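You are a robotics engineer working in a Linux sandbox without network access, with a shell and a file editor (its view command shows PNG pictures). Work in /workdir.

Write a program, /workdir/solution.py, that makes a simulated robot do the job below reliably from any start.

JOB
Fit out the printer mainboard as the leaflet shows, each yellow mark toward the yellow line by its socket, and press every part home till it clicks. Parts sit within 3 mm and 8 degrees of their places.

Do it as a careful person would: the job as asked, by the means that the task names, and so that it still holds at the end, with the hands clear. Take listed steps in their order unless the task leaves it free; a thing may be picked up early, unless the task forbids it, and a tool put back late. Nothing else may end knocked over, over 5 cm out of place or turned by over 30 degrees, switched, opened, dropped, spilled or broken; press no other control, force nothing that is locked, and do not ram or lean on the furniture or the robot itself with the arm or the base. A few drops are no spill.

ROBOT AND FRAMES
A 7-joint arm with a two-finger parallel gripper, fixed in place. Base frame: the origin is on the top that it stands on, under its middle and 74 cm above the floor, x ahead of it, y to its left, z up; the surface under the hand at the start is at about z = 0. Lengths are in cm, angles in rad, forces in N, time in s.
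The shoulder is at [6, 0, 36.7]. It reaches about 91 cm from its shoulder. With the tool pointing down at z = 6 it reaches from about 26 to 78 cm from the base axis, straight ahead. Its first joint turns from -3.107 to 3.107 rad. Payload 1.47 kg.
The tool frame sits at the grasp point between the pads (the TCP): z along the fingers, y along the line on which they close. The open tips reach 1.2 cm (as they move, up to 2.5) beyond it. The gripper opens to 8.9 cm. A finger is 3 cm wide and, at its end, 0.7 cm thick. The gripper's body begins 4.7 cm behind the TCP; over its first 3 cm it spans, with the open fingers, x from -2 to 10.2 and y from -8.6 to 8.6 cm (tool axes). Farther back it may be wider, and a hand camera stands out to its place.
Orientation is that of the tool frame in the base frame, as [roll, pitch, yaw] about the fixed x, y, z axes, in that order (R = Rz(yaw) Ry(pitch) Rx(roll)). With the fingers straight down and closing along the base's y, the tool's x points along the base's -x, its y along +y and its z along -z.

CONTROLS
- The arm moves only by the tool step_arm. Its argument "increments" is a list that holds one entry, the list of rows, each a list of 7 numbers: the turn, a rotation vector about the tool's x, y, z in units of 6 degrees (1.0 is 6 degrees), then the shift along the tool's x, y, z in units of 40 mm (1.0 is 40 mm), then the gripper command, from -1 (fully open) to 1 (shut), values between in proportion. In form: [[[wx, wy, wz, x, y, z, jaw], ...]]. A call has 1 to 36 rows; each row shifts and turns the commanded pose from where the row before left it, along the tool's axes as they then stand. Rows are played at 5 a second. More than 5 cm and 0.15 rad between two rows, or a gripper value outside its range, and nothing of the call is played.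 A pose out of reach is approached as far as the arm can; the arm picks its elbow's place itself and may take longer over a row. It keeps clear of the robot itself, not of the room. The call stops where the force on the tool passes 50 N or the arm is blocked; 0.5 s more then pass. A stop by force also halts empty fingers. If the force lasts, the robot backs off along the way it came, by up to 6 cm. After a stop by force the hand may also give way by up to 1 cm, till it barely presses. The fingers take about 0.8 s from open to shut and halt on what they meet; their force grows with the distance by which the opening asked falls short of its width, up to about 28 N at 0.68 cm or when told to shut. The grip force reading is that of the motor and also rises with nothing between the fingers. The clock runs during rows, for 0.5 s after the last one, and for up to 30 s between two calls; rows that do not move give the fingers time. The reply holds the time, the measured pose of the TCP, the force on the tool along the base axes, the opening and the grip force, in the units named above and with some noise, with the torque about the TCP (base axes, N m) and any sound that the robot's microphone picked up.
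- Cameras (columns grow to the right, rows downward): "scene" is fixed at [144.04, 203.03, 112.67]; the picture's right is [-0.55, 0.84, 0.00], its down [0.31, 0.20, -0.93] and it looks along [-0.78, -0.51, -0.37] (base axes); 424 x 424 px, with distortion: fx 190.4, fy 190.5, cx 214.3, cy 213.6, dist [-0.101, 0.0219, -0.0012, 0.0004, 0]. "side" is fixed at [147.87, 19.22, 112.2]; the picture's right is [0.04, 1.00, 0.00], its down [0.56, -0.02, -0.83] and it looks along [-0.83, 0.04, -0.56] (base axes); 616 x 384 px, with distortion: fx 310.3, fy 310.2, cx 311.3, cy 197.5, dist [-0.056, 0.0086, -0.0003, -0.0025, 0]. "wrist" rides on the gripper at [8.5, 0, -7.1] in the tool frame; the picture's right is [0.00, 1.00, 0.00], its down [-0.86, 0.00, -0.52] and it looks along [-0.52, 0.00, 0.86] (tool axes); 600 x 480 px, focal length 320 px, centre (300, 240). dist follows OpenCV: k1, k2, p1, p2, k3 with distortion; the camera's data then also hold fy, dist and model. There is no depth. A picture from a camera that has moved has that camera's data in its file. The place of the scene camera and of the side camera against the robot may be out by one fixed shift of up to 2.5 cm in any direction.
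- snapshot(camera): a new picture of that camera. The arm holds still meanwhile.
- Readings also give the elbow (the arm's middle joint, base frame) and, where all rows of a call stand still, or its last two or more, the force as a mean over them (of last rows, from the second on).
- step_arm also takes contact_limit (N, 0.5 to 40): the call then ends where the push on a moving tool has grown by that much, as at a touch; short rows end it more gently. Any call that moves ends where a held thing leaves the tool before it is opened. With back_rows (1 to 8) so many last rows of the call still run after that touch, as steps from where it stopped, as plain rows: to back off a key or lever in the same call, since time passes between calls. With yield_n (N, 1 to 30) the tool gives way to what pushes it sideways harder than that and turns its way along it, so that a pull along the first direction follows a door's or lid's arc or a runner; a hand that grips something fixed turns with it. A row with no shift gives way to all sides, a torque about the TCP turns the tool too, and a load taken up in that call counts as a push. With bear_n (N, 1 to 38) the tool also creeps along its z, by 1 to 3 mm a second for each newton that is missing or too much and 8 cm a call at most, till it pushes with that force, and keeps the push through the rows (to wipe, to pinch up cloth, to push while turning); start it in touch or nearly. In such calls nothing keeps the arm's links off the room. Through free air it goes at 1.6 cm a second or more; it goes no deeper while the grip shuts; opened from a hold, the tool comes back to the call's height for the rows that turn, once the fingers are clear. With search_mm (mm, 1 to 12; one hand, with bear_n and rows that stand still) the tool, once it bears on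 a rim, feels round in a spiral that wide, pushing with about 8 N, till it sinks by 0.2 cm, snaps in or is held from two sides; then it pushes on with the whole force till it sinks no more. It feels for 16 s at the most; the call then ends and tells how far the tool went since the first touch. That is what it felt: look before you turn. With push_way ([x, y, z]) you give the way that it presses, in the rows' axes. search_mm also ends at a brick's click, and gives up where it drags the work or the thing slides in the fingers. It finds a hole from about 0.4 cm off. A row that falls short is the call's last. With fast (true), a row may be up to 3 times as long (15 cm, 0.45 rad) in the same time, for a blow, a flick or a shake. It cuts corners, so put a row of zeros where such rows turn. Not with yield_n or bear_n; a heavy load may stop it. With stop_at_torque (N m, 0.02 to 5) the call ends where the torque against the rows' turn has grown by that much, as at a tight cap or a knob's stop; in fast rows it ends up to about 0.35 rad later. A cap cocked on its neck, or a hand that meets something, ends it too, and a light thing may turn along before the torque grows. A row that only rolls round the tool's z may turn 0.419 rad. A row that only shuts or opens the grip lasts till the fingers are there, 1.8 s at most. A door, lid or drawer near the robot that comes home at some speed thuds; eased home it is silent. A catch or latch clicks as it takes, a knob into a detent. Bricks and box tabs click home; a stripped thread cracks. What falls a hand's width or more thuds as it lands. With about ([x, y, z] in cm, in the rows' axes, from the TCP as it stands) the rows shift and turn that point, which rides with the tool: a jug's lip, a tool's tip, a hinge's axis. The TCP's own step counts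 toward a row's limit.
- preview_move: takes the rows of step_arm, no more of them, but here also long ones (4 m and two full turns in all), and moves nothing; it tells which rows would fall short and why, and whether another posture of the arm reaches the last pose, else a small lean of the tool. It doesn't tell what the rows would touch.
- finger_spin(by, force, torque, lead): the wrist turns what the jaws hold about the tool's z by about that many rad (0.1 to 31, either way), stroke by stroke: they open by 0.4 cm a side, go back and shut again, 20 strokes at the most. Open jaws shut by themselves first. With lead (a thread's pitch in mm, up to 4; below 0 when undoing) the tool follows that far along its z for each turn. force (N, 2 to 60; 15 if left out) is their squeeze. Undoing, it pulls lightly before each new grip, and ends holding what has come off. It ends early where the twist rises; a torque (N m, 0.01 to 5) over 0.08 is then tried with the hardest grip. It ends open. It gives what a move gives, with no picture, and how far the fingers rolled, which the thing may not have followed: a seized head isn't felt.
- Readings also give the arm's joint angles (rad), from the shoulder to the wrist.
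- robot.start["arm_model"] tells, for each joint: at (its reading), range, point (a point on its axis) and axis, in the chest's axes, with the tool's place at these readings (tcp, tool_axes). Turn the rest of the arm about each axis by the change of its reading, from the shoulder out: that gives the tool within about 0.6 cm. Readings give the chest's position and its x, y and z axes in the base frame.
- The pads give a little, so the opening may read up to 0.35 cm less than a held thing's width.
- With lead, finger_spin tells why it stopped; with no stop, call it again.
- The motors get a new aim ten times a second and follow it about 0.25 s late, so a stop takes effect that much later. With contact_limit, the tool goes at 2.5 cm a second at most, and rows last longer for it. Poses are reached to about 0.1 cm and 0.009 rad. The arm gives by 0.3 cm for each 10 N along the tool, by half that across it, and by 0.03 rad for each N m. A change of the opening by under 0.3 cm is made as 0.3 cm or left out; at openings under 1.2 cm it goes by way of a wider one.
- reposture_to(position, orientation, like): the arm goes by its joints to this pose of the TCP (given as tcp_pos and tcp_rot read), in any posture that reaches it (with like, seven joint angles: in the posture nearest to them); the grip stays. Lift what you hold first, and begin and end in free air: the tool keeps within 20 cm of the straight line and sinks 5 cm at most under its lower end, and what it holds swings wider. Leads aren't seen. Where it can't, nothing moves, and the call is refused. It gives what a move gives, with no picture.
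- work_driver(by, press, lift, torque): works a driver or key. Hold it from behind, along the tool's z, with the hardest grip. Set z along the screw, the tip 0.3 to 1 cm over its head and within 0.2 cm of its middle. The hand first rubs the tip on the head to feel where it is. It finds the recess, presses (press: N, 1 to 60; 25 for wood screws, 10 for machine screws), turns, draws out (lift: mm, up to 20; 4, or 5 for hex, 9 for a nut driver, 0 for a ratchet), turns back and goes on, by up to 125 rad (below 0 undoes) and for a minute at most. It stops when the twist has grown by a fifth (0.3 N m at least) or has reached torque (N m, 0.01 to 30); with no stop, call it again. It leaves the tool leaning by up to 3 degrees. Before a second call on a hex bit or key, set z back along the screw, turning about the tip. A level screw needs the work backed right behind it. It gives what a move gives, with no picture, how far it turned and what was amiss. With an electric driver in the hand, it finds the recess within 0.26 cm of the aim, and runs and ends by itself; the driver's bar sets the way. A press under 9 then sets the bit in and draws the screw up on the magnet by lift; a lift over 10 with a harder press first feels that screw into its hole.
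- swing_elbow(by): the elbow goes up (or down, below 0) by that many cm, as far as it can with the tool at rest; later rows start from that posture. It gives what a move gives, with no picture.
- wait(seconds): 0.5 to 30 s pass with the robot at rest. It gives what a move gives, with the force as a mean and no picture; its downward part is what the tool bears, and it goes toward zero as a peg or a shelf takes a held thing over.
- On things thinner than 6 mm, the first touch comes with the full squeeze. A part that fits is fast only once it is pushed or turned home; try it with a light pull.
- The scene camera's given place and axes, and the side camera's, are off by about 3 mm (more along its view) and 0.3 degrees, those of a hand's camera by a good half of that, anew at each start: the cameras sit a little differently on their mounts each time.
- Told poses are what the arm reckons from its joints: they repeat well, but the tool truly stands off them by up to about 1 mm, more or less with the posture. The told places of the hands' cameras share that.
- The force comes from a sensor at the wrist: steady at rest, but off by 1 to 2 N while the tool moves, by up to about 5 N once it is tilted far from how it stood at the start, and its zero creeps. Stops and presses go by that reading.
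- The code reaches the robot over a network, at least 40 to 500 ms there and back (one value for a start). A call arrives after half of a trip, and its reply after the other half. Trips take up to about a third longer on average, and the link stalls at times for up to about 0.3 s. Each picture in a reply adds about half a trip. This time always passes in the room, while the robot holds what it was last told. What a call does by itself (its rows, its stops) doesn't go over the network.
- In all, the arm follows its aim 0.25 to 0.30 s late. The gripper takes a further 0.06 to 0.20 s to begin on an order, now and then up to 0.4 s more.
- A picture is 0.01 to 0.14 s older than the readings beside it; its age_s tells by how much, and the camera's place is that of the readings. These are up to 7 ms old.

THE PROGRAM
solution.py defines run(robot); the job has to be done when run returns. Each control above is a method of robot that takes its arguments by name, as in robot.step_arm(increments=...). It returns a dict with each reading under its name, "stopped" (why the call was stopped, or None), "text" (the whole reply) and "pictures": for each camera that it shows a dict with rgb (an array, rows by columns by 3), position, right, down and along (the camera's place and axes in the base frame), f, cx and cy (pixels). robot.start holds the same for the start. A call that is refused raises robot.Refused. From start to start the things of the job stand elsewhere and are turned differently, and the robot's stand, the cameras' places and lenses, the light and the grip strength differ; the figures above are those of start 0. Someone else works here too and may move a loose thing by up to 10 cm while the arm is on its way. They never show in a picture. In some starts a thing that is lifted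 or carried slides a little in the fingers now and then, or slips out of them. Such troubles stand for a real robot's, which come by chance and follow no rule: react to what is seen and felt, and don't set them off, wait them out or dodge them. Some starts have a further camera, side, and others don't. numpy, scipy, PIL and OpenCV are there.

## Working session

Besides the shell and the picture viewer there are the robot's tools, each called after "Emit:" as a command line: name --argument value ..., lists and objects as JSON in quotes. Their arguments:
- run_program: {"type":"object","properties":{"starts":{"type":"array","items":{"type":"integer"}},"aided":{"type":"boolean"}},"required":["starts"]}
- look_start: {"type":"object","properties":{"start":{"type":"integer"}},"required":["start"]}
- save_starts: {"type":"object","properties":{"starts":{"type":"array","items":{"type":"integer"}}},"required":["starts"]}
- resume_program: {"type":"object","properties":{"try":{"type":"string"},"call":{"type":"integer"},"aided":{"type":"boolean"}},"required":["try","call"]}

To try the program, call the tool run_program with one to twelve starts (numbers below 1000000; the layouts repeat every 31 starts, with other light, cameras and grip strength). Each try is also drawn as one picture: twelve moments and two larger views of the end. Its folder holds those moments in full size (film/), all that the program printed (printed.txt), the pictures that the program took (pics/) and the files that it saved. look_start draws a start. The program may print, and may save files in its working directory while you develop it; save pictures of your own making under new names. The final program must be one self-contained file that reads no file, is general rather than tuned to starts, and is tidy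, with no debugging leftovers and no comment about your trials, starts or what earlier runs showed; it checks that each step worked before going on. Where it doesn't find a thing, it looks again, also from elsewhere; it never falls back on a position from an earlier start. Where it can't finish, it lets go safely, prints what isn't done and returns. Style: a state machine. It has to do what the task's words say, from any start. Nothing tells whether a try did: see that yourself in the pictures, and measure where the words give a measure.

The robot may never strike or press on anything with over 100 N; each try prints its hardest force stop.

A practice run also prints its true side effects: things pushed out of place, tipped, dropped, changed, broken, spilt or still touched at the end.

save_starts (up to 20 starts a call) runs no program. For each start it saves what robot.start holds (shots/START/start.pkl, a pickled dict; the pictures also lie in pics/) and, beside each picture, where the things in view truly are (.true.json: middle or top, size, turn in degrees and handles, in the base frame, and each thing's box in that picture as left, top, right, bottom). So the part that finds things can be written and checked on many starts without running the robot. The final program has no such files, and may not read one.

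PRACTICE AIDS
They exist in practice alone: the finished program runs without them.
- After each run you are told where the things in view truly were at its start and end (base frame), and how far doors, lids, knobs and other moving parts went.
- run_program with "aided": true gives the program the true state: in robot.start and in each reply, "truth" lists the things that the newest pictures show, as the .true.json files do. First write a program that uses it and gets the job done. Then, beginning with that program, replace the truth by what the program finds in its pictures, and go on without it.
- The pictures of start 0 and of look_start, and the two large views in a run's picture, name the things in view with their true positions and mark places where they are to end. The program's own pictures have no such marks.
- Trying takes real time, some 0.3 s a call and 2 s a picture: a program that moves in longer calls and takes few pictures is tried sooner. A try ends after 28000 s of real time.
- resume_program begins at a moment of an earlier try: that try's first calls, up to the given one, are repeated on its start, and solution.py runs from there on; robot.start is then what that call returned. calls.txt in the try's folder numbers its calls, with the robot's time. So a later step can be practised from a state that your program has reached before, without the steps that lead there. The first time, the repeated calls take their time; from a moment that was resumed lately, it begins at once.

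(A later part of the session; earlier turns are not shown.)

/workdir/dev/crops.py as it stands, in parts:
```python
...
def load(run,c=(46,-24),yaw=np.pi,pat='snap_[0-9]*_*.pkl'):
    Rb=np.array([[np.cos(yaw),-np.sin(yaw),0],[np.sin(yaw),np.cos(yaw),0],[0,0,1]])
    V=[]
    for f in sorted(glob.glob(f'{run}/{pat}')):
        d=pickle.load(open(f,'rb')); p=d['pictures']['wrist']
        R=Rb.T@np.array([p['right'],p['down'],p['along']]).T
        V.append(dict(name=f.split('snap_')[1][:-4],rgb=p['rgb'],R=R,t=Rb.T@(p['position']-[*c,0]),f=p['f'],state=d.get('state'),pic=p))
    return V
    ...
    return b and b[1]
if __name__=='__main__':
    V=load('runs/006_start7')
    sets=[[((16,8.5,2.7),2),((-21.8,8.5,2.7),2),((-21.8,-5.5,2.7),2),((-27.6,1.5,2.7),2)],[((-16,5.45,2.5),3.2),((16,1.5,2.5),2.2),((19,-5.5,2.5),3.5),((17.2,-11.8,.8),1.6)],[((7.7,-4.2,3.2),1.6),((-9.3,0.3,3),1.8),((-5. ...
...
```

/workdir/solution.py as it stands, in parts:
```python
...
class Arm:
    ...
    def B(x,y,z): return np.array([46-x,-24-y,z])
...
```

View /tmp/m.png

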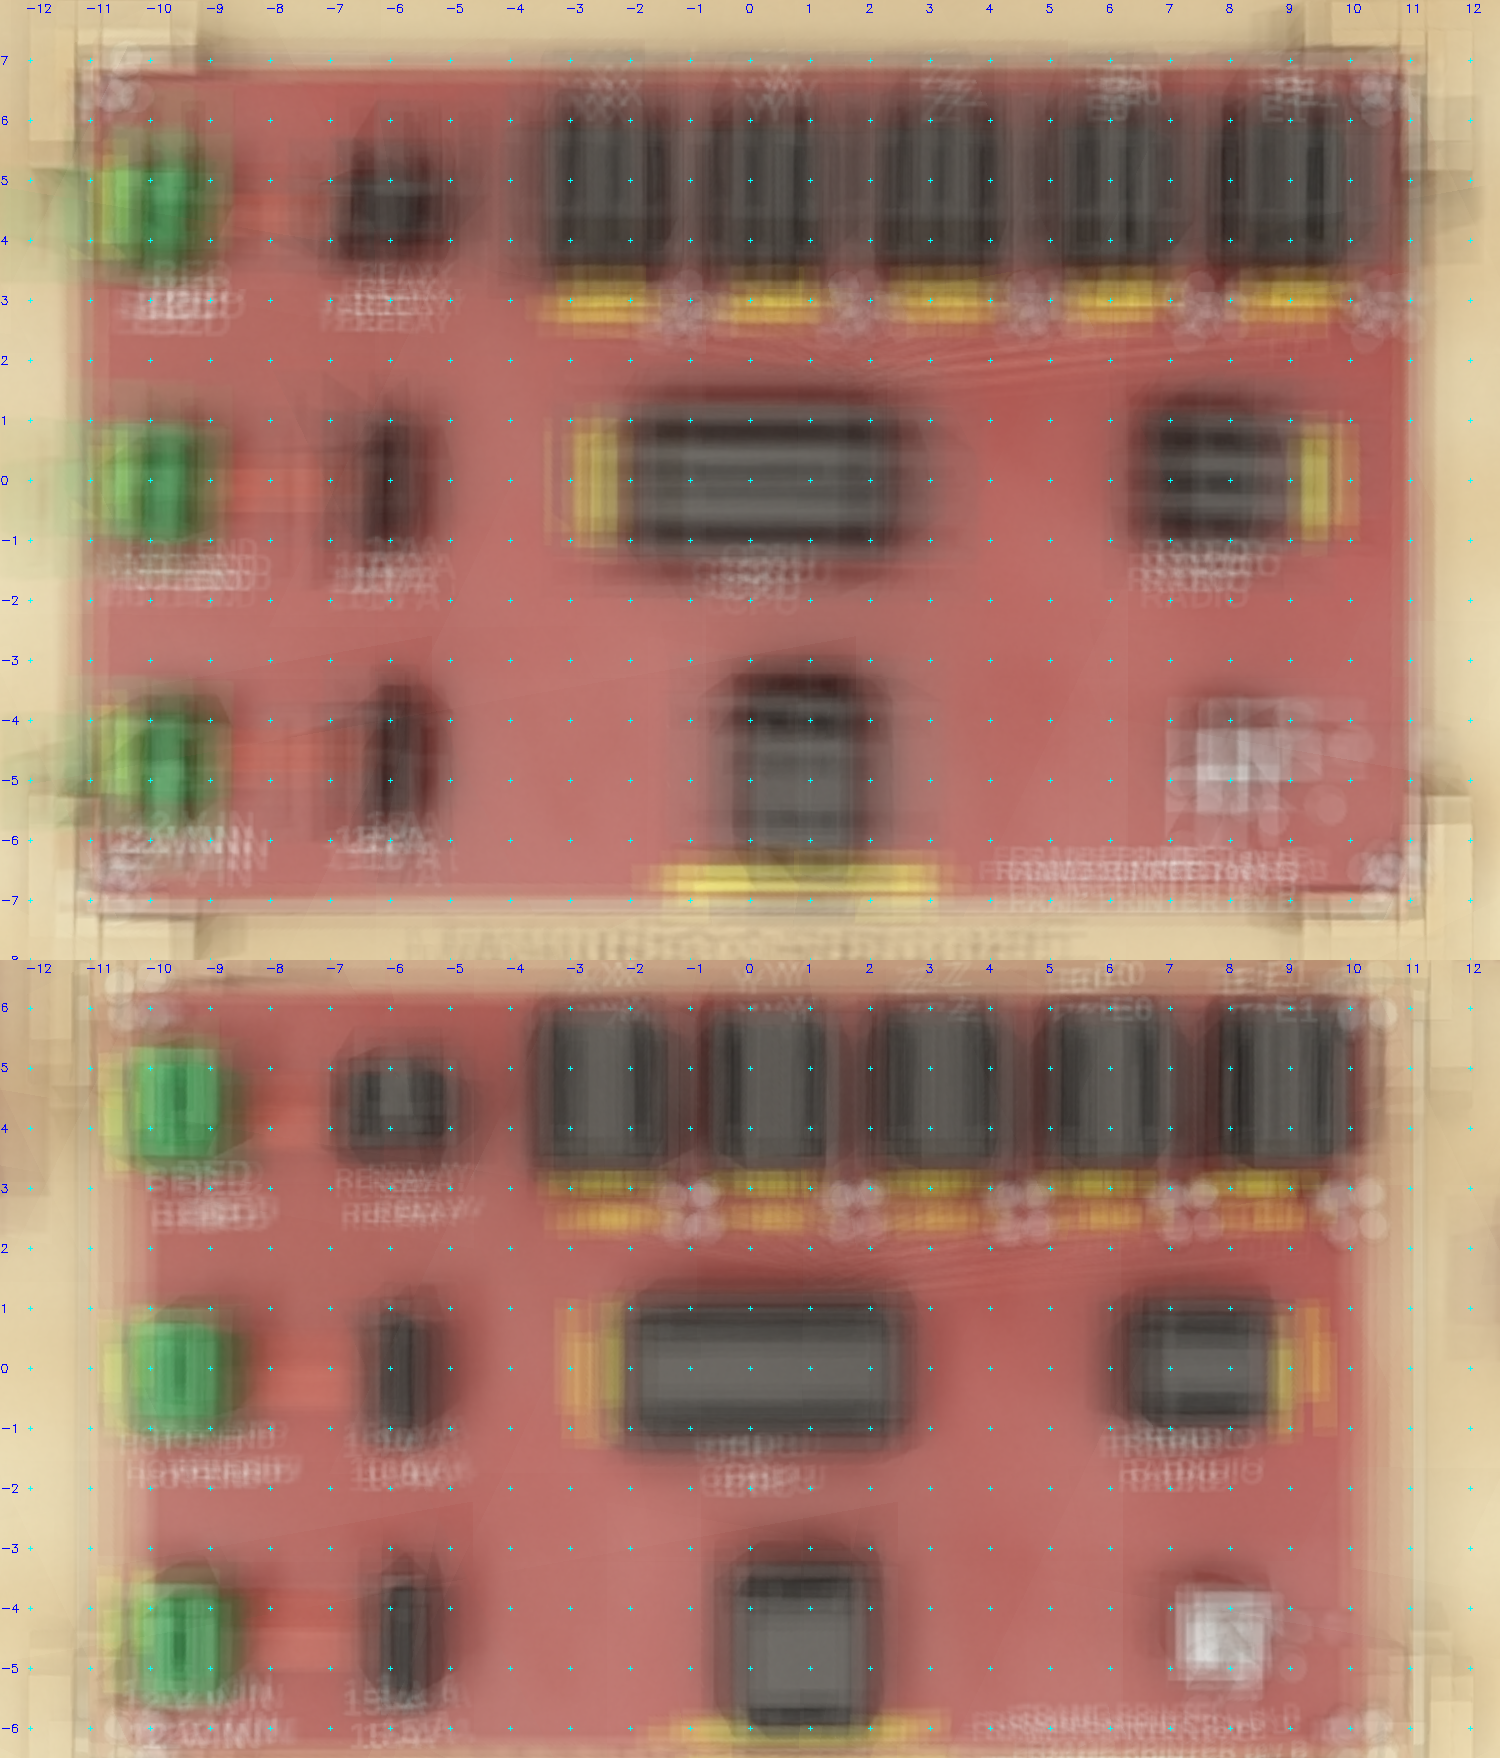

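```bash
cd /workdir; cat > dev/core.py <<'E'
import numpy as np, cv2
from scipy.spatial.transform import Rotation as Rot

PAINTS = {
    "table": (150, 150, 148), "wood": (218, 188, 138), "foam": (205, 135, 150),
    "pcb": (150, 50, 50), "black": (50, 48, 46), "slot": (12, 12, 12), "yellow": (228, 205, 60),
    "steel": (195, 190, 186), "green": (55, 155, 75), "orange": (232, 120, 45),
    "red": (205, 45, 42), "sky": (80, 150, 220), "purple": (105, 55, 150), "teal": (45, 150, 145),
    "navy": (45, 75, 160), "white": (215, 210, 198), "sink": (45, 80, 140),
}
PAINT_INDEX = {name: i for i, name in enumerate(PAINTS)}
PAINT_RGB = np.array(list(PAINTS.values()), np.float32)

def pose(position=(0, 0, 0), turn=(0, 0, 0)):
    T = np.eye(4)
    T[:3, :3] = turn if np.ndim(turn) == 2 else cv2.Rodrigues(np.array(turn, float))[0]
    T[:3, 3] = position
    return T
def inv(T): return pose(-T[:3, :3].T @ T[:3, 3], T[:3, :3].T)
def apply(T, points): return np.asarray(points) @ T[:3, :3].T + T[:3, 3]
def unit(v): return v / np.maximum(np.linalg.norm(v, axis=-1, keepdims=True), 1e-9)
def box(paint, x, y, dx, dy, z0, z1): return paint, False, (x, y, (z0 + z1) / 2), (dx / 2, dy / 2, (z1 - z0) / 2)
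def disc(paint, x, y, d, z0, z1): return paint, True, (x, y, (z0 + z1) / 2), (d / 2, d / 2, (z1 - z0) / 2)

class Shape:
    def __init__(self, blocks, spacing=0.15):
        self.paint = np.array([PAINT_INDEX[b[0]] for b in blocks])
        self.round = np.array([b[1] for b in blocks])
        self.mid = np.array([b[2] for b in blocks], float)
        self.half = np.array([b[3] for b in blocks], float)
        marks = []
        for k, half in enumerate(self.half):
            levels = (1, -1) if half[2] > 0.03 else (1,)
            if self.round[k]:
                for a in np.linspace(0, 2 * np.pi, max(8, int(6.3 * half[0] / spacing)), endpoint=False):
                    marks += [(k, np.cos(a), np.sin(a), z, -np.sin(a), np.cos(a), 0) for z in levels]
                continue
            for axis in range(3):
                n = min(int(2 * half[axis] / spacing), 30)
                for s in (np.arange(n) + 0.5) / max(n, 1) * 1.8 - 0.9:
                    for a in (1, -1):
                        for b in levels:
                            marks.append((k, *[(s, a, b), (a, s, b), (a, b, s)][axis], *np.eye(3)[axis]))
        self.marks = np.array(marks)

    def edges(self, eye):
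        marks = [self.marks]
        for k in np.flatnonzero(self.round & (self.half[:, 2] > 0.2)):
            d = eye[:2] - self.mid[k, :2]
            spread = np.arccos(min(1, self.half[k, 0] / np.hypot(*d)))
            for a in np.arctan2(d[1], d[0]) + np.array([spread, -spread]):
                marks.append([(k, np.cos(a), np.sin(a), z, 0, 0, 1) for z in np.linspace(-0.8, 0.8, 8)])
        marks = np.vstack(marks)
        k = marks[:, 0].astype(int)
        return self.mid[k] + self.half[k] * marks[:, 1:4], marks[:, 4:], marks

    def cast(self, eye, rays):
        depth = np.full(len(rays), np.inf, np.float32)
        paint = np.zeros(len(rays), int)
        rays = np.where(np.abs(rays) < 1e-7, 1e-7, rays).astype(np.float32).T.copy()
        slow = 1 / rays
        pace = np.abs(slow)
        for mid, half, is_round, colour in zip((self.mid - eye).tolist(), self.half.tolist(), self.round, self.paint):
            near, far = mid[2] * slow[2] - half[2] * pace[2], mid[2] * slow[2] + half[2] * pace[2]
            if is_round:
                flat = rays[0] ** 2 + rays[1] ** 2
                t = (mid[0] * rays[0] + mid[1] * rays[1]) / flat
                room = half[0] ** 2 - (t * rays[0] - mid[0]) ** 2 - (t * rays[1] - mid[1]) ** 2
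                spans = [(t, np.sign(room) * np.sqrt(np.abs(room) / flat))]
            else:
                spans = [(mid[i] * slow[i], half[i] * pace[i]) for i in (0, 1)]
            for t, span in spans:
                near, far = np.maximum(near, t - span), np.minimum(far, t + span)
            hit = (near < far) & (near > 0) & (near < depth)
            depth[hit], paint[hit] = near[hit], colour
        return depth, paint

class View:
    def __init__(self, rgb, camera, f):
        self.rgb = cv2.GaussianBlur(rgb.astype(np.float32), (0, 0), 0.7)
        self.camera, self.f, self.centre = camera, f, np.array([299.5, 239.5])
        self.free = np.ones(rgb.shape[:2], np.float32); self.free[280:, :200] = 0; self.free[280:, 400:] = 0; self.free[460:]=0
    def pixels(self, points, camera=None):
        q = apply(inv(self.camera if camera is None else camera), points)
        return q[..., :2] / np.maximum(q[..., 2:], 0.1) * self.f + self.centre
    def rays(self, pixels):
        return np.column_stack([(pixels - self.centre) / self.f, np.ones(len(pixels))]) @ self.camera[:3, :3].T
    def cast(self, scene, pixels):
        rays = self.rays(pixels)
        depth, paint = np.full(len(rays), np.inf), np.zeros(len(rays), int)
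        for shape, T in scene:
            d, p = shape.cast(apply(inv(T), self.camera[:3, 3]), rays @ T[:3, :3])
            hit = d < depth
            depth[hit], paint[hit] = d[hit], p[hit]
        return depth, paint
    def match_edges(self, shape, T, scene, reach):
        local, tangent, marks = shape.edges(apply(inv(T), self.camera[:3, 3]))
        at = self.pixels(apply(T, local))
        keep = sample(self.free, at[None])[0] > 0.99
        keep &= (at > 4).all(1) & (at < (595, 475)).all(1)
        if keep.sum() < 3: return None
        local, tangent, at, marks = local[keep], tangent[keep], at[keep], marks[keep]
        along = unit(self.pixels(apply(T, local + 0.01 * tangent)) - at)
        normal = along[:, ::-1] * (1, -1)
        depth, paint = self.cast(scene, np.vstack([at + s * normal for s in (-0.1, 0.1, -1.8, 1.8)]))
        depth, paint = depth.reshape(4, -1), paint.reshape(4, -1)
        own = apply(inv(self.camera) @ T, local)[:, 2]
        keep = (np.abs(depth[:2].min(0) - own) < 0.06) & (paint[0] != paint[1]) & (paint[0] == paint[2]) & (paint[1] == paint[3])
        if keep.sum() < 3: return None
        local, at, along, normal, marks = local[keep], at[keep], along[keep], normal[keep], marks[keep]
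        expected = unit(PAINT_RGB[paint[1, keep]] - PAINT_RGB[paint[0, keep]])
        steps = np.arange(-reach - 1, reach + 1.01, 0.5)
        line = at[:, None] + steps[:, None] * normal[:, None]
        colour = sum(sample(self.rgb, line + s * along[:, None]) for s in (-1, 0, 1)) / 3
        change = colour[:, 2:] - colour[:, :-2]
        steps = steps[1:-1]
        rise = np.maximum((change * expected[:, None]).sum(2), 0)
        score = rise ** 2 / (np.linalg.norm(change, axis=2) + 1)
        peak = (score[:, 1:-1] >= score[:, :-2]) & (score[:, 1:-1] > score[:, 2:])
        ranked = peak * score[:, 1:-1] * np.exp(-(steps[1:-1] / reach) ** 2)
        best = ranked.argmax(1) + 1
        rows = np.arange(len(best))
        a, b, c = (score[rows, best + i] for i in (-1, 0, 1))
        shift = steps[best] + 0.25 * (c - a) / np.maximum(2 * b - a - c, 1e-6)
        good = (ranked.max(1) > 0) & (b > 5)
        found = at + shift[:, None] * normal
        return local[good], found[good], normal[good], np.minimum(b[good] / 30, 1), marks[good]

def sample(image, pixels):
    pixels = pixels.astype(np.float32)
    return cv2.remap(image, pixels[..., 0], pixels[..., 1], cv2.INTER_LINEAR, borderMode=cv2.BORDER_REPLICATE)
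E
cat > dev/ba.py <<'E'
import sys; sys.path.insert(0,'dev')
from core import *
from crops import load
import pickle
def ba(V,build,P,reaches,mount=None,dv=None,fit_cam=True,prior=0.3,spacing=0.25):
    """build(P)-> list of (blocks,T)"""
    names=list(P); x=np.array([P[n] for n in names]); x0=x.copy()
    mount=np.zeros(7) if mount is None else mount.copy(); dv=np.zeros((len(V),6)) if dv is None else dv.copy()
    views=[View(v['rgb'],None,v['f']) for v in V]
    cam=lambda i,m,d: pose(V[i]['t']+d[:3],pose(turn=d[3:])[:3,:3]@V[i]['R'])@pose(m[:3],m[3:6])
    def geo(x):
        return [(np.array([b[2] for b in B],float),np.array([b[3] for b in B],float),T) for B,T in build(dict(zip(names,x)))]
    n=len(x); N=n+7+6*len(V)
    for reach in reaches:
        scene=[(Shape(B,spacing),T) for B,T in build(dict(zip(names,x)))]
        G=geo(x); Gs=[geo(x+1e-4*e) for e in np.eye(n)]
        Js=[];rs=[];ws=[]
        for i,v in enumerate(views):
            v.camera=cam(i,mount,dv[i]); v.f=V[i]['f']+mount[6]; v.m=[]
            for b,(sh,T) in enumerate(scene):
                m=v.match_edges(sh,T,scene,reach)
                if m is None or len(m[0])==0: continue
                v.m.append((m,T))
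                loc,found,nor,w,mk=m; k=mk[:,0].astype(int)
                def res(G,c):
                    mid,half,T=G[b]; return ((v.pixels(apply(T,mid[k]+half[k]*mk[:,1:4]),c)-found)*nor).sum(1)
                r=res(G,v.camera); J=np.zeros((len(r),N),np.float32)
                for j in range(n): J[:,j]=(res(Gs[j],v.camera)-r)/1e-4
                for j in range(6):
                    if fit_cam: J[:,n+j]=(res(G,cam(i,mount+1e-5*np.eye(7)[j],dv[i]))-r)/1e-5
                    J[:,n+7+6*i+j]=(res(G,cam(i,mount,dv[i]+1e-5*np.eye(6)[j]))-r)/1e-5
                if fit_cam: J[:,n+6]=((found-v.centre)/v.f*nor).sum(1)
                Js.append(J);rs.append(r);ws.append(w)
        J=np.vstack(Js).astype(float);r=np.concatenate(rs);w=np.concatenate(ws)
        sig=np.r_[np.full(n,prior),[.3]*3,[.005]*3,0.01,np.tile([.02]*3+[.0007]*3,len(V))]
        cur=np.r_[x-x0,mount*fit_cam,dv.ravel()]; d=np.zeros(N)
        for it in range(6):
            e=r+J@d; W=w/(1+(e/max(0.4,reach/5))**2)/max(1,reach/3)**2
            d=-np.linalg.solve(J.T@(J*W[:,None])+np.diag(sig**-2.),J.T@(W*r)+cur/sig**2)
        x+=d[:n]; mount+=d[n:n+7]; dv+=d[n+7:].reshape(-1,6)
        print(reach,len(r),'med',np.median(abs(r)).round(2),mount.round(4))
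    return dict(zip(names,x.round(3).tolist())),mount,dv,views
def draw(v,s=3):
    im=cv2.resize(v.rgb[:,:,::-1].astype(np.uint8),None,fx=s,fy=s,interpolation=cv2.INTER_CUBIC)
    for m,T in v.m:
        for p,q in zip(v.pixels(apply(T,m[0])),m[1]):
            p=tuple(((p+.5)*s).astype(int).tolist());q=tuple(((q+.5)*s).astype(int).tolist())
            cv2.line(im,p,q,(255,0,255),1); cv2.circle(im,p,1,(255,255,0),-1)
    return im
def board(p):
    z=p['z']; B=[box('wood',0,1.5,62,22,0,1.4),box('pcb',0,0,p['L'],p['W'],z-.16,z),box('table',0,0,p['L2'],p['W2'],1.4,p['z2'])]
    def S(n,paint,x,y,slots):
        B.append(box(paint,x,y,p[n+'dx'],p[n+'dy'],z,p[n+'z']))
        for a,b,c,d in slots: B.append(box('slot',x+a,y+b,c,d,p[n+'z'],p[n+'z']+.002))
    def Y(x,y,dx,dy): B.append(box('yellow',x,y,dx,dy,z,z+.01))
    for i in range(3):
        S('pl','green',p['plx'],p[f'ply{i}'],[]); Y(p['ypx'],p[f'ply{i}'],p['yw'],p['ypl'])
    for i in range(5):
        S('dr','black',p[f'drx{i}'],p['dry'],[]); Y(p[f'drx{i}'],p['ydy'],p['ydl'],p['yw'])
        B.append(disc('steel',p[f'drx{i}']+p['capx'],p['capy'],p['capd'],z,p['capz']))
    for i in range(2): S('fu','black',p['fux'],p[f'fuy{i}'],[])
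    for n in('re','cp','ra','sc'): S(n,'black',p[n+'x'],p[n+'y'],[])
    S('en','steel',p['enx'],p['eny'],[]); B.append(disc('steel',p['enx'],p['eny'],.6,p['enz'],4.15))
    Y(p['ycx'],p['cpy'],p['yw'],p['ycl']); Y(p['yrx'],p['ray'],p['yw'],p['yrl']); Y(p['scx'],p['ysy'],p['ysl'],p['yw'])
    for a in(1,-1):
        for b in (1,-1): B.append(disc('steel',a*p['sx'],b*p['sy'],p['sd'],z,p['sz']))
    return [(B,np.eye(4))]
if __name__=='__main__':
    V=[v for v in load('runs/006_start7') if abs(float(v['name'].split('_')[1]))<10]
    P=dict(z=2.5,L=21.6,W=13.6,L2=22,W2=14,z2=1.7,plx=-9.6,ply0=4.5,ply1=0,ply2=-4.5,pldx=1.3,pldy=1.8,plz=3.3,ypx=-10.6,yw=.4,ypl=1.4,dry=4.7,drdx=2,drdy=2.6,drz=3.3,ydy=2.9,ydl=1.6,capx=1.4,capy=2.8,capd=.5,capz=2.7,
      fux=-5.9,fuy0=0,fuy1=-4.5,fudx=.8,fudy=2.2,fuz=3.3,rex=-5.9,rey=4.5,redx=1.7,redy=1.3,rez=3.3,cpx=.25,cpy=0,cpdx=4.5,cpdy=2.3,cpz=3.3,rax=7.6,ray=0,radx=2.2,rady=2,raz=3.3,scx=.8,scy=-4.6,scdx=2.2,scdy=2.8,scz=3.3,
      enx=8,eny=-4.6,endx=1.3,endy=1.3,enz=3.1,ycx=-2.7,ycl=2,yrx=9.4,yrl=1.8,ysy=-6.6,ysl=4.4,sx=10.5,sy=6.5,sd=.55,sz=2.65,**{f'drx{i}':-2.5+2.85*i for i in range(5)})
    P,m,dv,views=ba(V,board,P,[12,10,8,6,4,3,2,2])
    print(P); print(dv.std(0).round(4)); pickle.dump((P,m),open('dev/ba7.pkl','wb'))
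    cv2.imwrite('/tmp/m.png',draw(views[[v['name'] for v in V].index('270_0_-3')])[:1100])
E
time python3 dev/ba.py
```

```text
12 11457 med 3.48 [-2.302e-01  6.840e-02  3.003e-01  1.700e-03 -1.000e-04 -8.000e-04
  3.000e-04]
10 10905 med 0.5 [-2.378e-01  5.570e-02  3.116e-01  9.000e-04  2.000e-04 -9.000e-04
  2.000e-04]
8 11023 med 0.37 [-2.382e-01  4.960e-02  3.120e-01  6.000e-04  3.000e-04 -9.000e-04
  2.000e-04]
6 11062 med 0.31 [-2.377e-01  4.760e-02  3.108e-01  4.000e-04  2.000e-04 -9.000e-04
  2.000e-04]
4 10912 med 0.27 [-2.371e-01  4.590e-02  3.092e-01  3.000e-04  2.000e-04 -9.000e-04
  2.000e-04]
3 10759 med 0.23 [-2.366e-01  4.610e-02  3.077e-01  3.000e-04  2.000e-04 -1.000e-03
  2.000e-04]
2 10639 med 0.22 [-2.368e-01  4.550e-02  3.087e-01  2.000e-04  2.000e-04 -9.000e-04
  2.000e-04]
2 10586 med 0.21 [-2.371e-01  4.510e-02  3.092e-01  2.000e-04  2.000e-04 -9.000e-04
  2.000e-04]
{'z': 2.58, 'L': 21.555, 'W': 13.553, 'L2': 22.007, 'W2': 14.001, 'z2': 1.7, 'plx': -9.398, 'ply0': 4.402, 'ply1': -0.007, 'ply2': -4.415, 'pldx': 1.208, 'pldy': 1.713, 'plz': 3.472, 'ypx': -10.457, 'yw': 0.421, 'ypl': 1.422, 'dry': 4.595, 'drdx': 2.017, 'drdy': 2.516, 'drz': 3.447, 'ydy': 2.898, 'ydl': 1.423, 'capx': 1.355, 'capy': 2.696, 'capd': 0.434, 'capz': 2.845, 'fux': -5.8, 'fuy0': -0.008, 'fuy1': -4.414, 'fudx': 0.737, 'fudy': 2.051, 'fuz': 3.459, 'rex': -5.799, 'rey': 4.399, 'redx': 1.738, 'redy': 1.414, 'rez': 3.461, 'cpx': 0.209, 'cpy': -0.01, 'cpdx': 4.425, 'cpdy': 2.264, 'cpz': 3.442, 'rax': 7.413, 'ray': -0.008, 'radx': 2.14, 'rady': 2.018, 'raz': 3.446, 'scx': 0.809, 'scy': -4.609, 'scdx': 2.144, 'scdy': 2.768, 'scz': 3.445, 'enx': 7.809, 'eny': -4.414, 'endx': 1.251, 'endy': 1.241, 'enz': 3.245, 'ycx': -2.595, 'ycl': 1.824, 'yrx': 9.315, 'yrl': 1.628, 'ysy': -6.465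, 'ysl': 4.427, 'sx': 10.325, 'sy': 6.326, 'sd': 0.452, 'sz': 2.754, 'drx0': -2.396, 'drx1': 0.41, 'drx2': 3.211, 'drx3': 6.013, 'drx4': 8.815}
[0.0113 0.0125 0.0114 0.0003 0.0002 0.0002]
real	0m3.001s
user	0m4.458s
sys	0m0.225s
```

View /tmp/m.png

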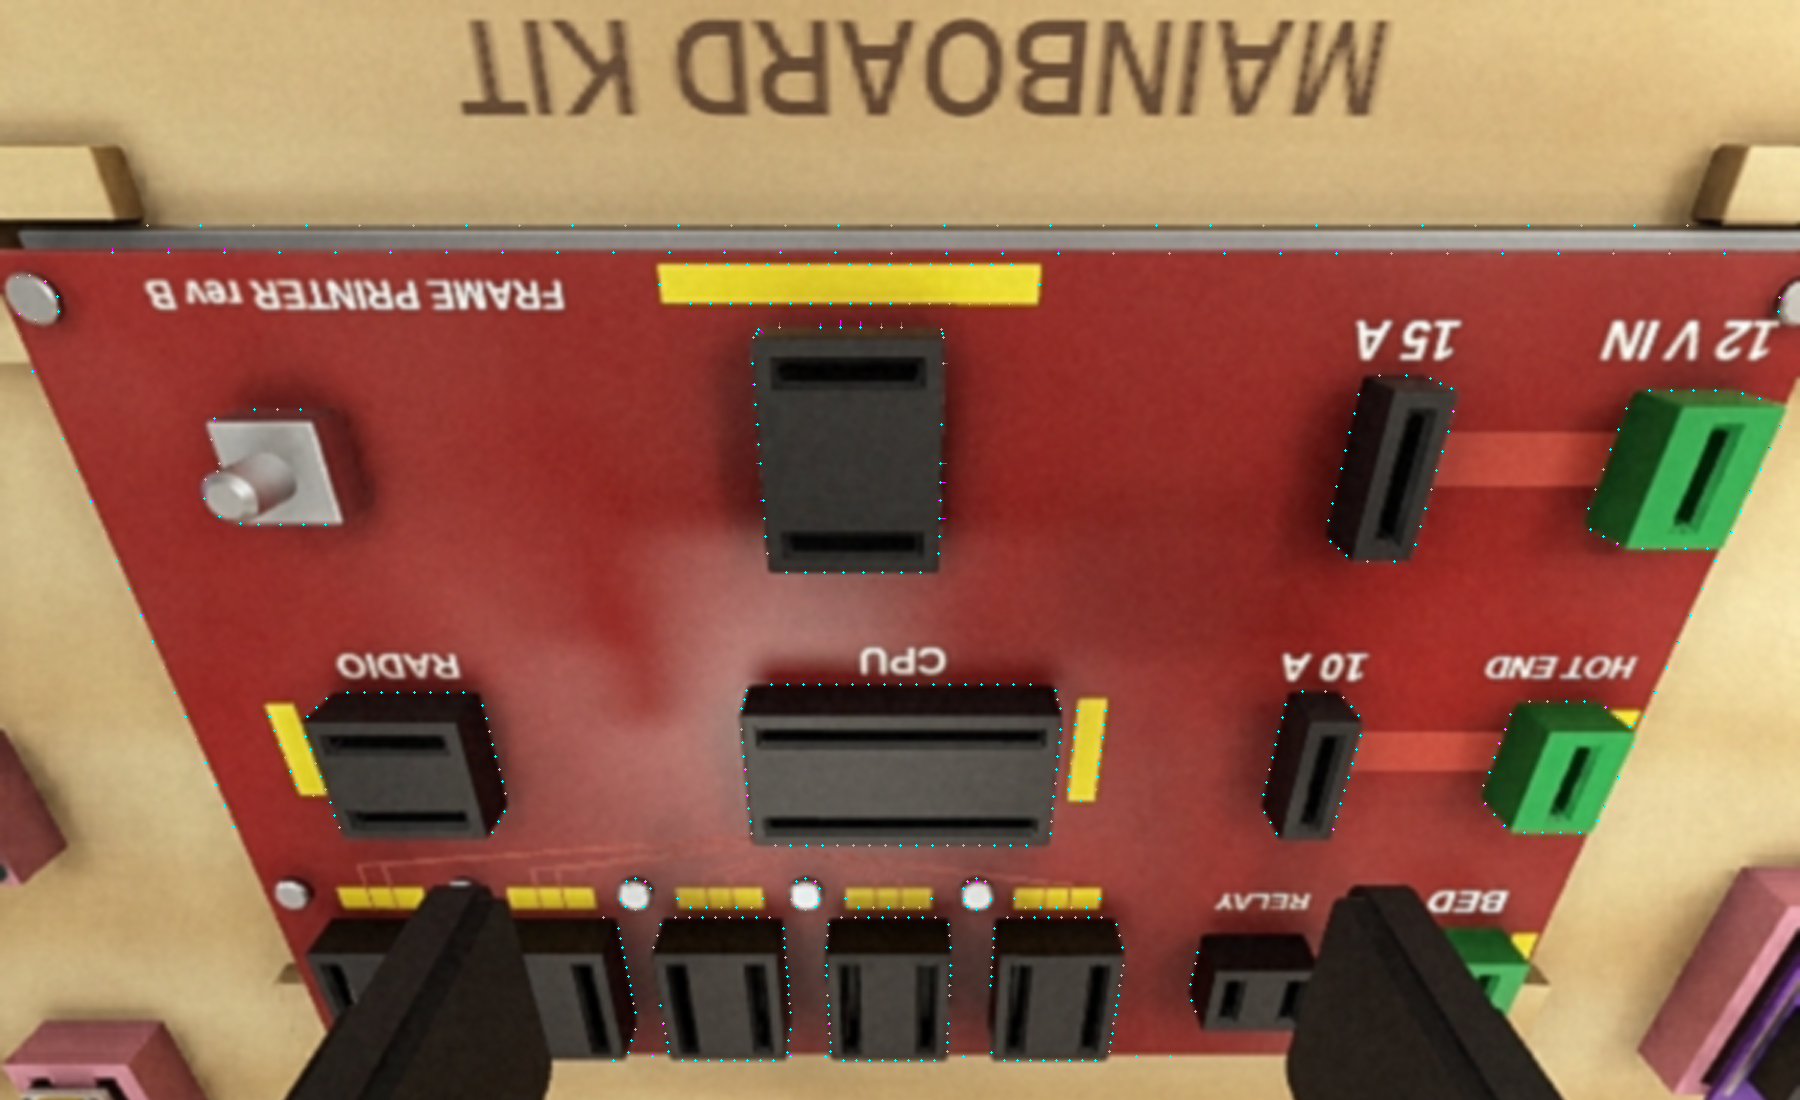

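```bash
cd /workdir; cat > dev/ba2.py <<'E'
import sys; sys.path.insert(0,'dev')
from ba import *
from crops import look,best
P0,m0=pickle.load(open('dev/ba7.pkl','rb'))
class D(dict):
    def __call__(s,k,v): return s.setdefault(k,v)
def parts(p):
    p=p if isinstance(p,D) else D(p)
    zf=p('zf',2.3); zb=p('zb',.41)
    foam=lambda n,a,b: box('foam',0,0,p(n+'fx',a),p(n+'fy',b),1.4-zf,0)
    M={}
    M['dr']=[foam('dr',2.3,2.8),box('white',0,0,p('drx',1.5),p('dry',2.0),zb-.16,zb),box('yellow',0,p('dryy',-.7),p('dryw',.8),p('dryl',.4),zb,p('dryz',.5)),box('sink',0,p('drsy',.2),p('drsw',.9),p('drsl',1.2),zb,p('drz',1.7))]+[box('black',s*.63,0,.25,2,0,zb-.16) for s in(1,-1)]
    M['re']=[foam('re',2.1,2.3),box('orange',0,0,p('rex',1.55),p('rey',1.9),0,p('rez',1.7))]
    for c in('red','sky'): M[c]=[foam('fu',2.4,2.4),box(c,0,0,p('fux',.45),p('fuy',1.8),0,p('fuz',1.2)),box(c,0,0,p('fucx',.55),p('fucy',1.9),p['fuz'],p('fucz',1.5))]
    z=p('plz',1.8)
    M['pl']=[foam('pl',2.4,2.4),box('green',0,0,p('plx',1.2),p('ply',1.5),0,z),box('yellow',p('plyx',-.42),0,p('plyw',.3),p('plyl',1.3),z,z+.02)]+[disc('steel',p('plsx',.12),s*p('plsy',.37),p('plsd',.5),z,z+.02) for s in(1,-1)]+[box('black',-p['plx']/2,s*p('plhy',.37),.02,p('plhw',.5),p('plh0',.3),p('plh1',1.)) for s in(1,-1)]
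    M['cp']=[foam('cp',4.8,2.6),box('purple',p('cpx0',0),0,p('cpx',4.6),p('cpy',1.8),zb-.16,zb),box('black',p('cpcx',.5),0,p('cpcl',2.),p('cpcw',1.2),zb,p('cpz',1.3)),box('steel',p('cpux',-1.95),0,p('cpul',.85),p('cpuw',.85),zb,p('cpuz',.75)),box('yellow',p['cpux'],0,p('cpyl',.7),p('cpyw',.7),p['cpuz'],p['cpuz']+.02)]+[box('black',0,s*.76,3.9,.25,0,zb-.16) for s in(1,-1)]
    M['ra']=[foam('ra',2.5,2.4),box('teal',p('rax0',0),0,p('rax',2.8),p('ray',1.6),zb-.16,zb),box('steel',p('racx',-.4),0,p('racl',1.5),p('racw',1.),zb,p('raz',1.1)),box('yellow',p('rayx',1.05),0,p('rayl',.6),p('rayw',1.3),zb,zb+.02)]+[box('black',0,s*.63,1.6,.25,0,zb-.16) for s in(1,-1)]
    M['sc']=[foam('sc',2.5,3.1),box('navy',0,p('scy0',0),p('scx',5.4),p('scy',3.),zb-.16,zb),box('black',0,p('sccy',.25),p('sccl',5.),p('sccw',2.1),zb,p('scz',1.1)),box('yellow',0,p('scyy',-1.25),p('scyl',4.6),p('scyw',.3),zb,zb+.02)]
    L=[('dr',16,8.5,0),('dr',21.8,8.5,0),('dr',27.6,8.5,90),('dr',21.8,1.5,-90),('dr',27.6,1.5,0),('re',-21.8,8.5,0),('red',-21.8,-5.5,0),('sky',-21.8,1.5,90),('cp',-16,5.5,90),('ra',16,1.5,0),('pl',-27.6,8.5,0),('pl',-27.6,1.5,90),('pl',-27.6,-5.5,0),('sc',19,-5.5,0)]
    out=[(M[n],pose((x,y,zf),(0,0,np.radians(a)))) for n,x,y,a in L]
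    out.append(([disc('black',0,0,p('wd',1.8),0,p('wz',1.5)),disc('steel',0,0,p('wc',1.3),p['wz'],p['wz']+.02)],pose((p('wx',17.2),p('wy',-11.8),0))))
    Pb={k:v+(p('dz',0) if k.endswith('z') else 0) for k,v in P0.items()}
    return out+[(board(Pb)[0][0]+[box('table',0,0,200,200,-1,0)],np.eye(4))]
if __name__=='__main__':
    P=D(); parts(P); V=load('runs/006_start7')
    P,m,dv,views=ba(V,parts,P,[6,4,3,2,2],mount=m0,spacing=.2)
    print(P); print(dv.std(0).round(4),abs(dv).max(0).round(3))
    n=[v['name'] for v in V]
    cv2.imwrite('/tmp/m.png',np.vstack([draw(views[n.index(k)],2)[:650] for k in ('180_17_5','180_-18_5')]))
E
time python3 dev/ba2.py
```

```text
6 30277 med 0.86 [-0.2307  0.0274  0.3578  0.0012  0.     -0.0011  0.0006]
4 29649 med 0.3 [-2.328e-01  2.150e-02  3.680e-01  1.100e-03  2.000e-04 -1.100e-03
  6.000e-04]
3 29489 med 0.28 [-2.340e-01  1.740e-02  3.723e-01  1.000e-03  3.000e-04 -1.000e-03
  7.000e-04]
2 28789 med 0.25 [-2.340e-01  1.390e-02  3.779e-01  1.000e-03  3.000e-04 -1.000e-03
  6.000e-04]
2 29007 med 0.25 [-2.343e-01  1.370e-02  3.781e-01  1.000e-03  3.000e-04 -1.000e-03
  6.000e-04]
{'zf': 2.465, 'zb': 0.367, 'drfx': 2.381, 'drfy': 2.884, 'drx': 1.51, 'dry': 2.019, 'dryy': -0.707, 'dryw': 0.827, 'dryl': 0.462, 'dryz': 0.536, 'drsy': 0.278, 'drsw': 0.928, 'drsl': 1.254, 'drz': 1.539, 'refx': 2.38, 'refy': 2.385, 'rex': 1.469, 'rey': 1.839, 'rez': 1.524, 'fufx': 2.385, 'fufy': 2.419, 'fux': 0.437, 'fuy': 1.792, 'fuz': 1.163, 'fucx': 0.569, 'fucy': 1.901, 'fucz': 1.246, 'plz': 1.667, 'plfx': 2.384, 'plfy': 2.358, 'plx': 1.16, 'ply': 1.44, 'plyx': -0.443, 'plyw': 0.302, 'plyl': 1.383, 'plsx': 0.143, 'plsy': 0.379, 'plsd': 0.529, 'plhy': 0.367, 'plhw': 0.523, 'plh0': 0.35, 'plh1': 1.0, 'cpfx': 4.78, 'cpfy': 2.61, 'cpx0': -0.002, 'cpx': 4.58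, 'cpy': 1.62, 'cpcx': 0.493, 'cpcl': 1.968, 'cpcw': 1.136, 'cpz': 1.161, 'cpux': -1.963, 'cpul': 0.731, 'cpuw': 0.7, 'cpuz': 0.841, 'cpyl': 0.549, 'cpyw': 0.729, 'rafx': 2.49, 'rafy': 2.391, 'rax0': 0.011, 'rax': 2.786, 'ray': 1.641, 'racx': -0.399, 'racl': 1.437, 'racw': 1.012, 'raz': 0.946, 'rayx': 1.058, 'rayl': 0.62, 'rayw': 1.312, 'scfx': 2.484, 'scfy': 3.149, 'scy0': -0.021, 'scx': 5.365, 'scy': 2.952, 'sccy': 0.336, 'sccl': 4.939, 'sccw': 2.233, 'scz': 0.903, 'scyy': -1.282, 'scyl': 4.636, 'scyw': 0.326, 'wd': 1.773, 'wz': 1.45, 'wc': 1.414, 'wx': 17.208, 'wy': -11.802, 'dz': -0.076}
[0.0143 0.0127 0.0142 0.0003 0.0003 0.0003] [0.048 0.064 0.033 0.001 0.001 0.001]
real	0m12.284s
user	0m14.611s
sys	0m0.915s
```

View /tmp/m.png

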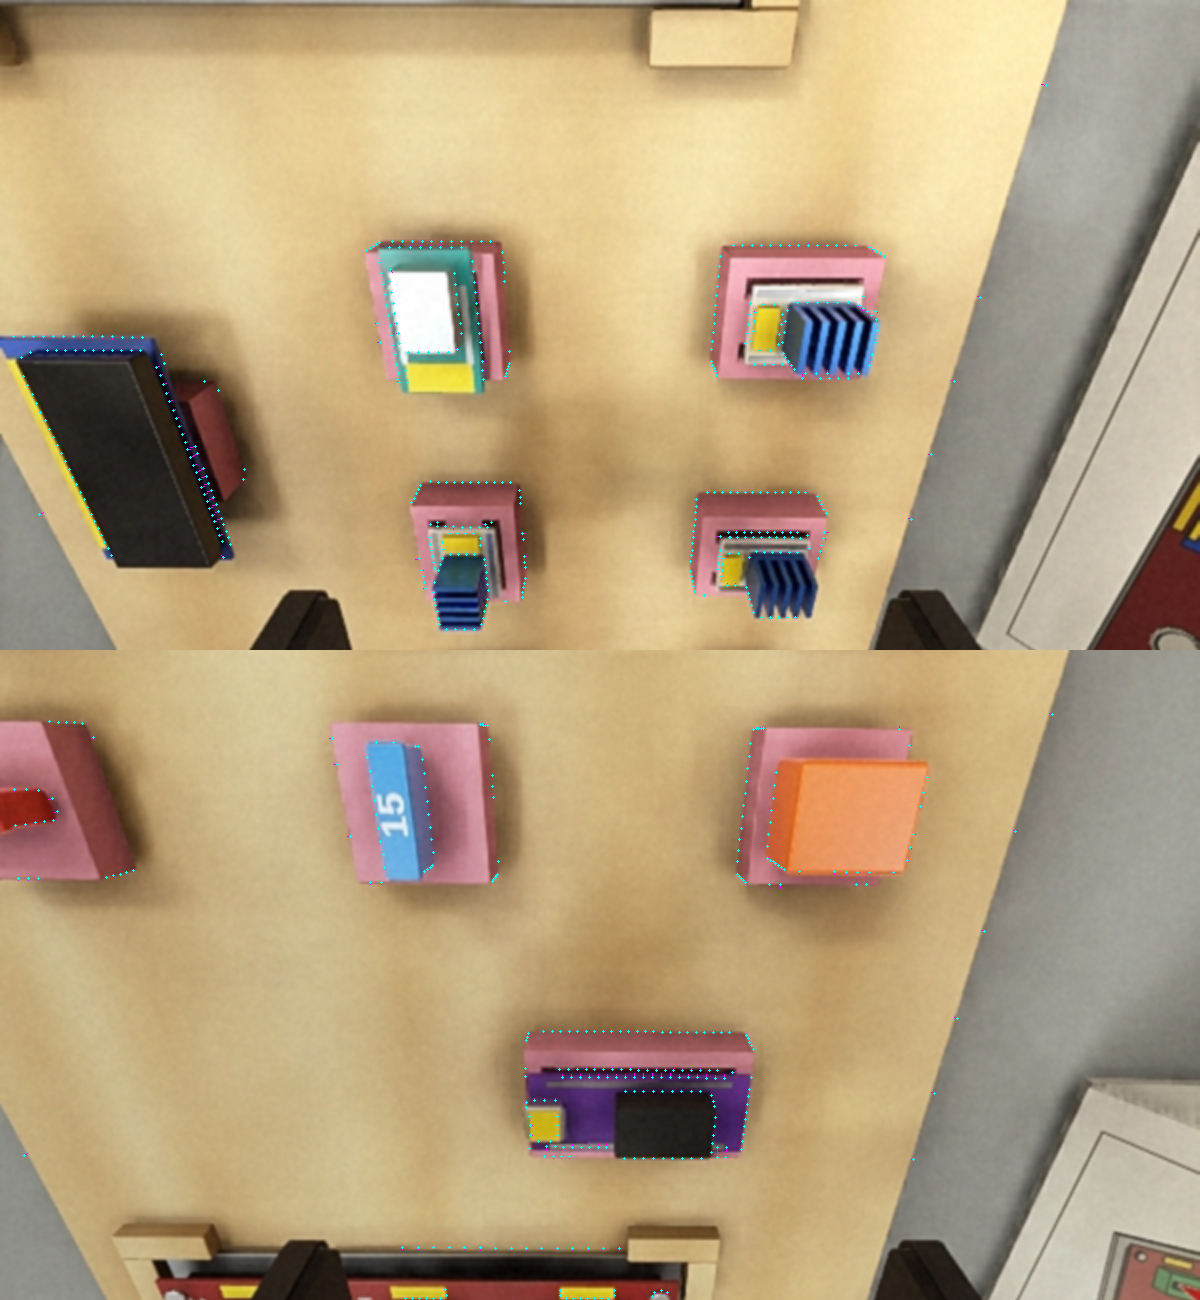

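```bash
cd /workdir; cat > dev/mech.py <<'E'
import pickle
wrap=lambda a:(a+np.pi)%(2*np.pi)-np.pi
def down(p,yaw):
    c,s=np.cos(yaw),np.sin(yaw)
    return pose(p,np.array([[c,s,0],[s,-c,0],[0,0,-1.]]))
def rotvec(T): return Rot.from_matrix(T[:3,:3]).as_rotvec()
def heading(T): return np.arctan2(T[1,0],T[0,0])
az=lambda q: np.arctan2(q[1],q[0]-6)
def up(T,h): return pose((0,0,h))@T
class Arm:
    def __init__(s,robot):
        s.r=robot; s.take(robot.start); s.jaw=-1.; s.n=0; s.C=s.T.copy(); s.keys=set(robot.start)
    def take(s,d):
        s.d=d; s.T=pose(d['tcp_pos'],Rot.from_euler('xyz',d['tcp_rot']).as_matrix())
    def go(s,*Ts,step=4.,still=0,tag='',**kw):
        rows=[]; C=s.C
        for T in Ts:
            w=rotvec(inv(C)@T); d=T[:3,3]-C[:3,3]
            roll=np.linalg.norm(d)<1e-6 and np.hypot(*w[:2])<1e-6
            if roll: w[:2]=0; d*=0
            n=int(max(1,np.ceil(np.linalg.norm(d)/step),np.ceil(np.linalg.norm(w)/(.3 if roll else .14))))
            for i in range(n): rows.append([*(w/n/np.radians(6)),*((C@pose(turn=w*i/n))[:3,:3].T@d/n/4),s.jaw])
            C=T
        rows=[[float(x) for x in r] for r in rows]+[[0,0,0,0,0,0,s.jaw]]*still
        for i in range(0,len(rows),36):
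            s.take(s.r.step_arm(increments=[rows[i:i+36]],**kw))
        s.C=C.copy()
        if s.d['stopped']: s.C[2,3]=s.T[2,3]
        s.log(tag,C)
        return s.d
    def log(s,tag,C):
        d=s.d
        print(f'{tag:8}',d['tcp_pos'],'e',(s.T-C)[:3,3].round(2),'F',d['contact_force'],'o',d['opening'],d['grip_force'],'j3',d['joint angles'][2],'t',d['clock'],(d['stopped'] or '')[:60],{k:v for k,v in d.items() if k not in s.keys and not k.startswith(('joints allow','stopped'))} or '')
    def grip(s,w):
        s.jaw=float(np.clip(1-2*w/8.88,-1,1)); s.take(s.r.step_arm(increments=[[[0,0,0,0,0,0,s.jaw]]])); s.log('grip',s.C)
    def fly(s,T):
        a0=az(s.C[:3,3]); j0=s.d['joint angles'][6]; j0=j0+wrap(a0-heading(s.C)-j0)
        j1=wrap(az(T[:3,3])-heading(T))
        n=int(abs(j1-j0)/2.5)+1
        s.go(*[s.C@pose(turn=(0,0,(j1-j0)*(i+1)/n)) for i in range(n)],T,tag='fly')
    def snap(s,name):
        d=s.r.snapshot(camera='wrist'); d['state']={k:v for k,v in s.d.items() if k!='pictures'}
        pickle.dump(d,open(f'snap_{name}.pkl','wb')); return d
# name, rest(x,y,yaw), socket, grip point, tip height, heading, width
L=[('relay',(-21.8,8.5,0),(-5.8,4.4),(0,0),.3,90,1.5)]
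L+=[(f'driver{i}',r,(-2.4+2.8*i,4.6),(0,.15),.42,90,.92) for i,r in enumerate([(16,8.5,0),(21.8,8.5,0),(27.6,8.5,90),(21.8,1.5,-90),(27.6,1.5,0)])]
L+=[('radio',(16,1.5,0),(7.4,0),(-.2,0),.42,0,1.),('processor',(-16,5.5,90),(.2,0),(.25,0),.42,0,1.14),('blue fuse',(-21.8,1.5,90),(-5.8,-4.4),(0,0),.2,90,.57),('red fuse',(-21.8,-5.5,0),(-5.8,0),(0,0),.2,90,.57)]
L+=[('wheel',None,(7.8,-4.4),(0,0),.3,90,1.8),('screen',(19,-5.5,0),(.8,-4.6),(0,0),.12,0,3.)]
L+=[(f'plug{i}',r,(-9.4,4.4-4.4*i),(0,0),.3,90,1.16) for i,r in enumerate([(-27.6,8.5,0),(-27.6,1.5,90),(-27.6,-5.5,0)])]
def board_truth(a):
    t=[t for t in a.r.start['truth'] if t['name']=='screen module'][0]
    return pose((*t['centre'][:2],0),(0,0,np.radians(t['yaw'])))@pose((-19,5.5,0))
def plan(a,B,item):
    name,r,s,g,tip,h,w=item
    if r is None:
        t=[t for t in a.r.start['truth'] if t['name']=='menu wheel'][0]; P=pose((*t['centre'][:2],0),B[:3,:3]); S=B@pose((*s,3.2))
    else: P=B@pose((r[0],r[1],2.45),(0,0,np.radians(r[2]))); S=B@pose((*s,3.38))
    Gs=[down((*g,tip+2.53),np.radians(h+k)) for k in(0,180)]
    G=min(Gs,key=lambda G:max(abs(wrap(az((X@G)[:3,3])-heading(X@G))) for X in(P,S)))
    return P@G,S@G,S
E
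cat dev/core.py dev/mech.py > solution.py; cat >> solution.py <<'E'
def run(robot):
    a=Arm(robot); B=board_truth(a)
    for item in L:
        name,w=item[0],item[-1]; print('==',name)
        P,S,So=plan(a,B,item)
        a.grip(w+1.4); a.fly(up(P,5)); a.go(up(P,1),tag='near'); a.go(P,step=.3,contact_limit=4,tag='down'); a.grip(0)
        a.go(up(P,.3),step=.1,tag='pull'); a.go(up(P,1.5),up(P,5),step=1,tag='lift')
        a.fly(up(S,4)); a.go(up(S,1.3),step=1,tag='hover'); a.snap(name.replace(' ','')+'_held')
        for h in (.4,.1,-.2,-.4,-.6,-.8,-1.,-1.2):
            d=a.go(up(S,h),step=.2,tag=f'{h}'); print('      h',round(a.T[2,3]-S[2,3],2))
            if 'click' in d['text']: print([l for l in d['text'].split('\n') if 'click' in l]); break
        a.go(up(S,a.T[2,3]-S[2,3]),tag='ease'); a.grip(w+.8); a.go(up(S,4),tag='up'); d=a.snap(name.replace(' ','')+'_done')
        print([(t['name'],apply(inv(B),t['centre']).round(2).tolist(),t['yaw'],t['tilt'],t['foot_top_z']) for t in d['truth'] if np.hypot(*(np.array(t['centre'])-So[:3,3])[:2])<1.5 and t['size'][0]<6])
    a.go(up(a.C,10)); a.snap('end')
E
```

```text
(no output)
```

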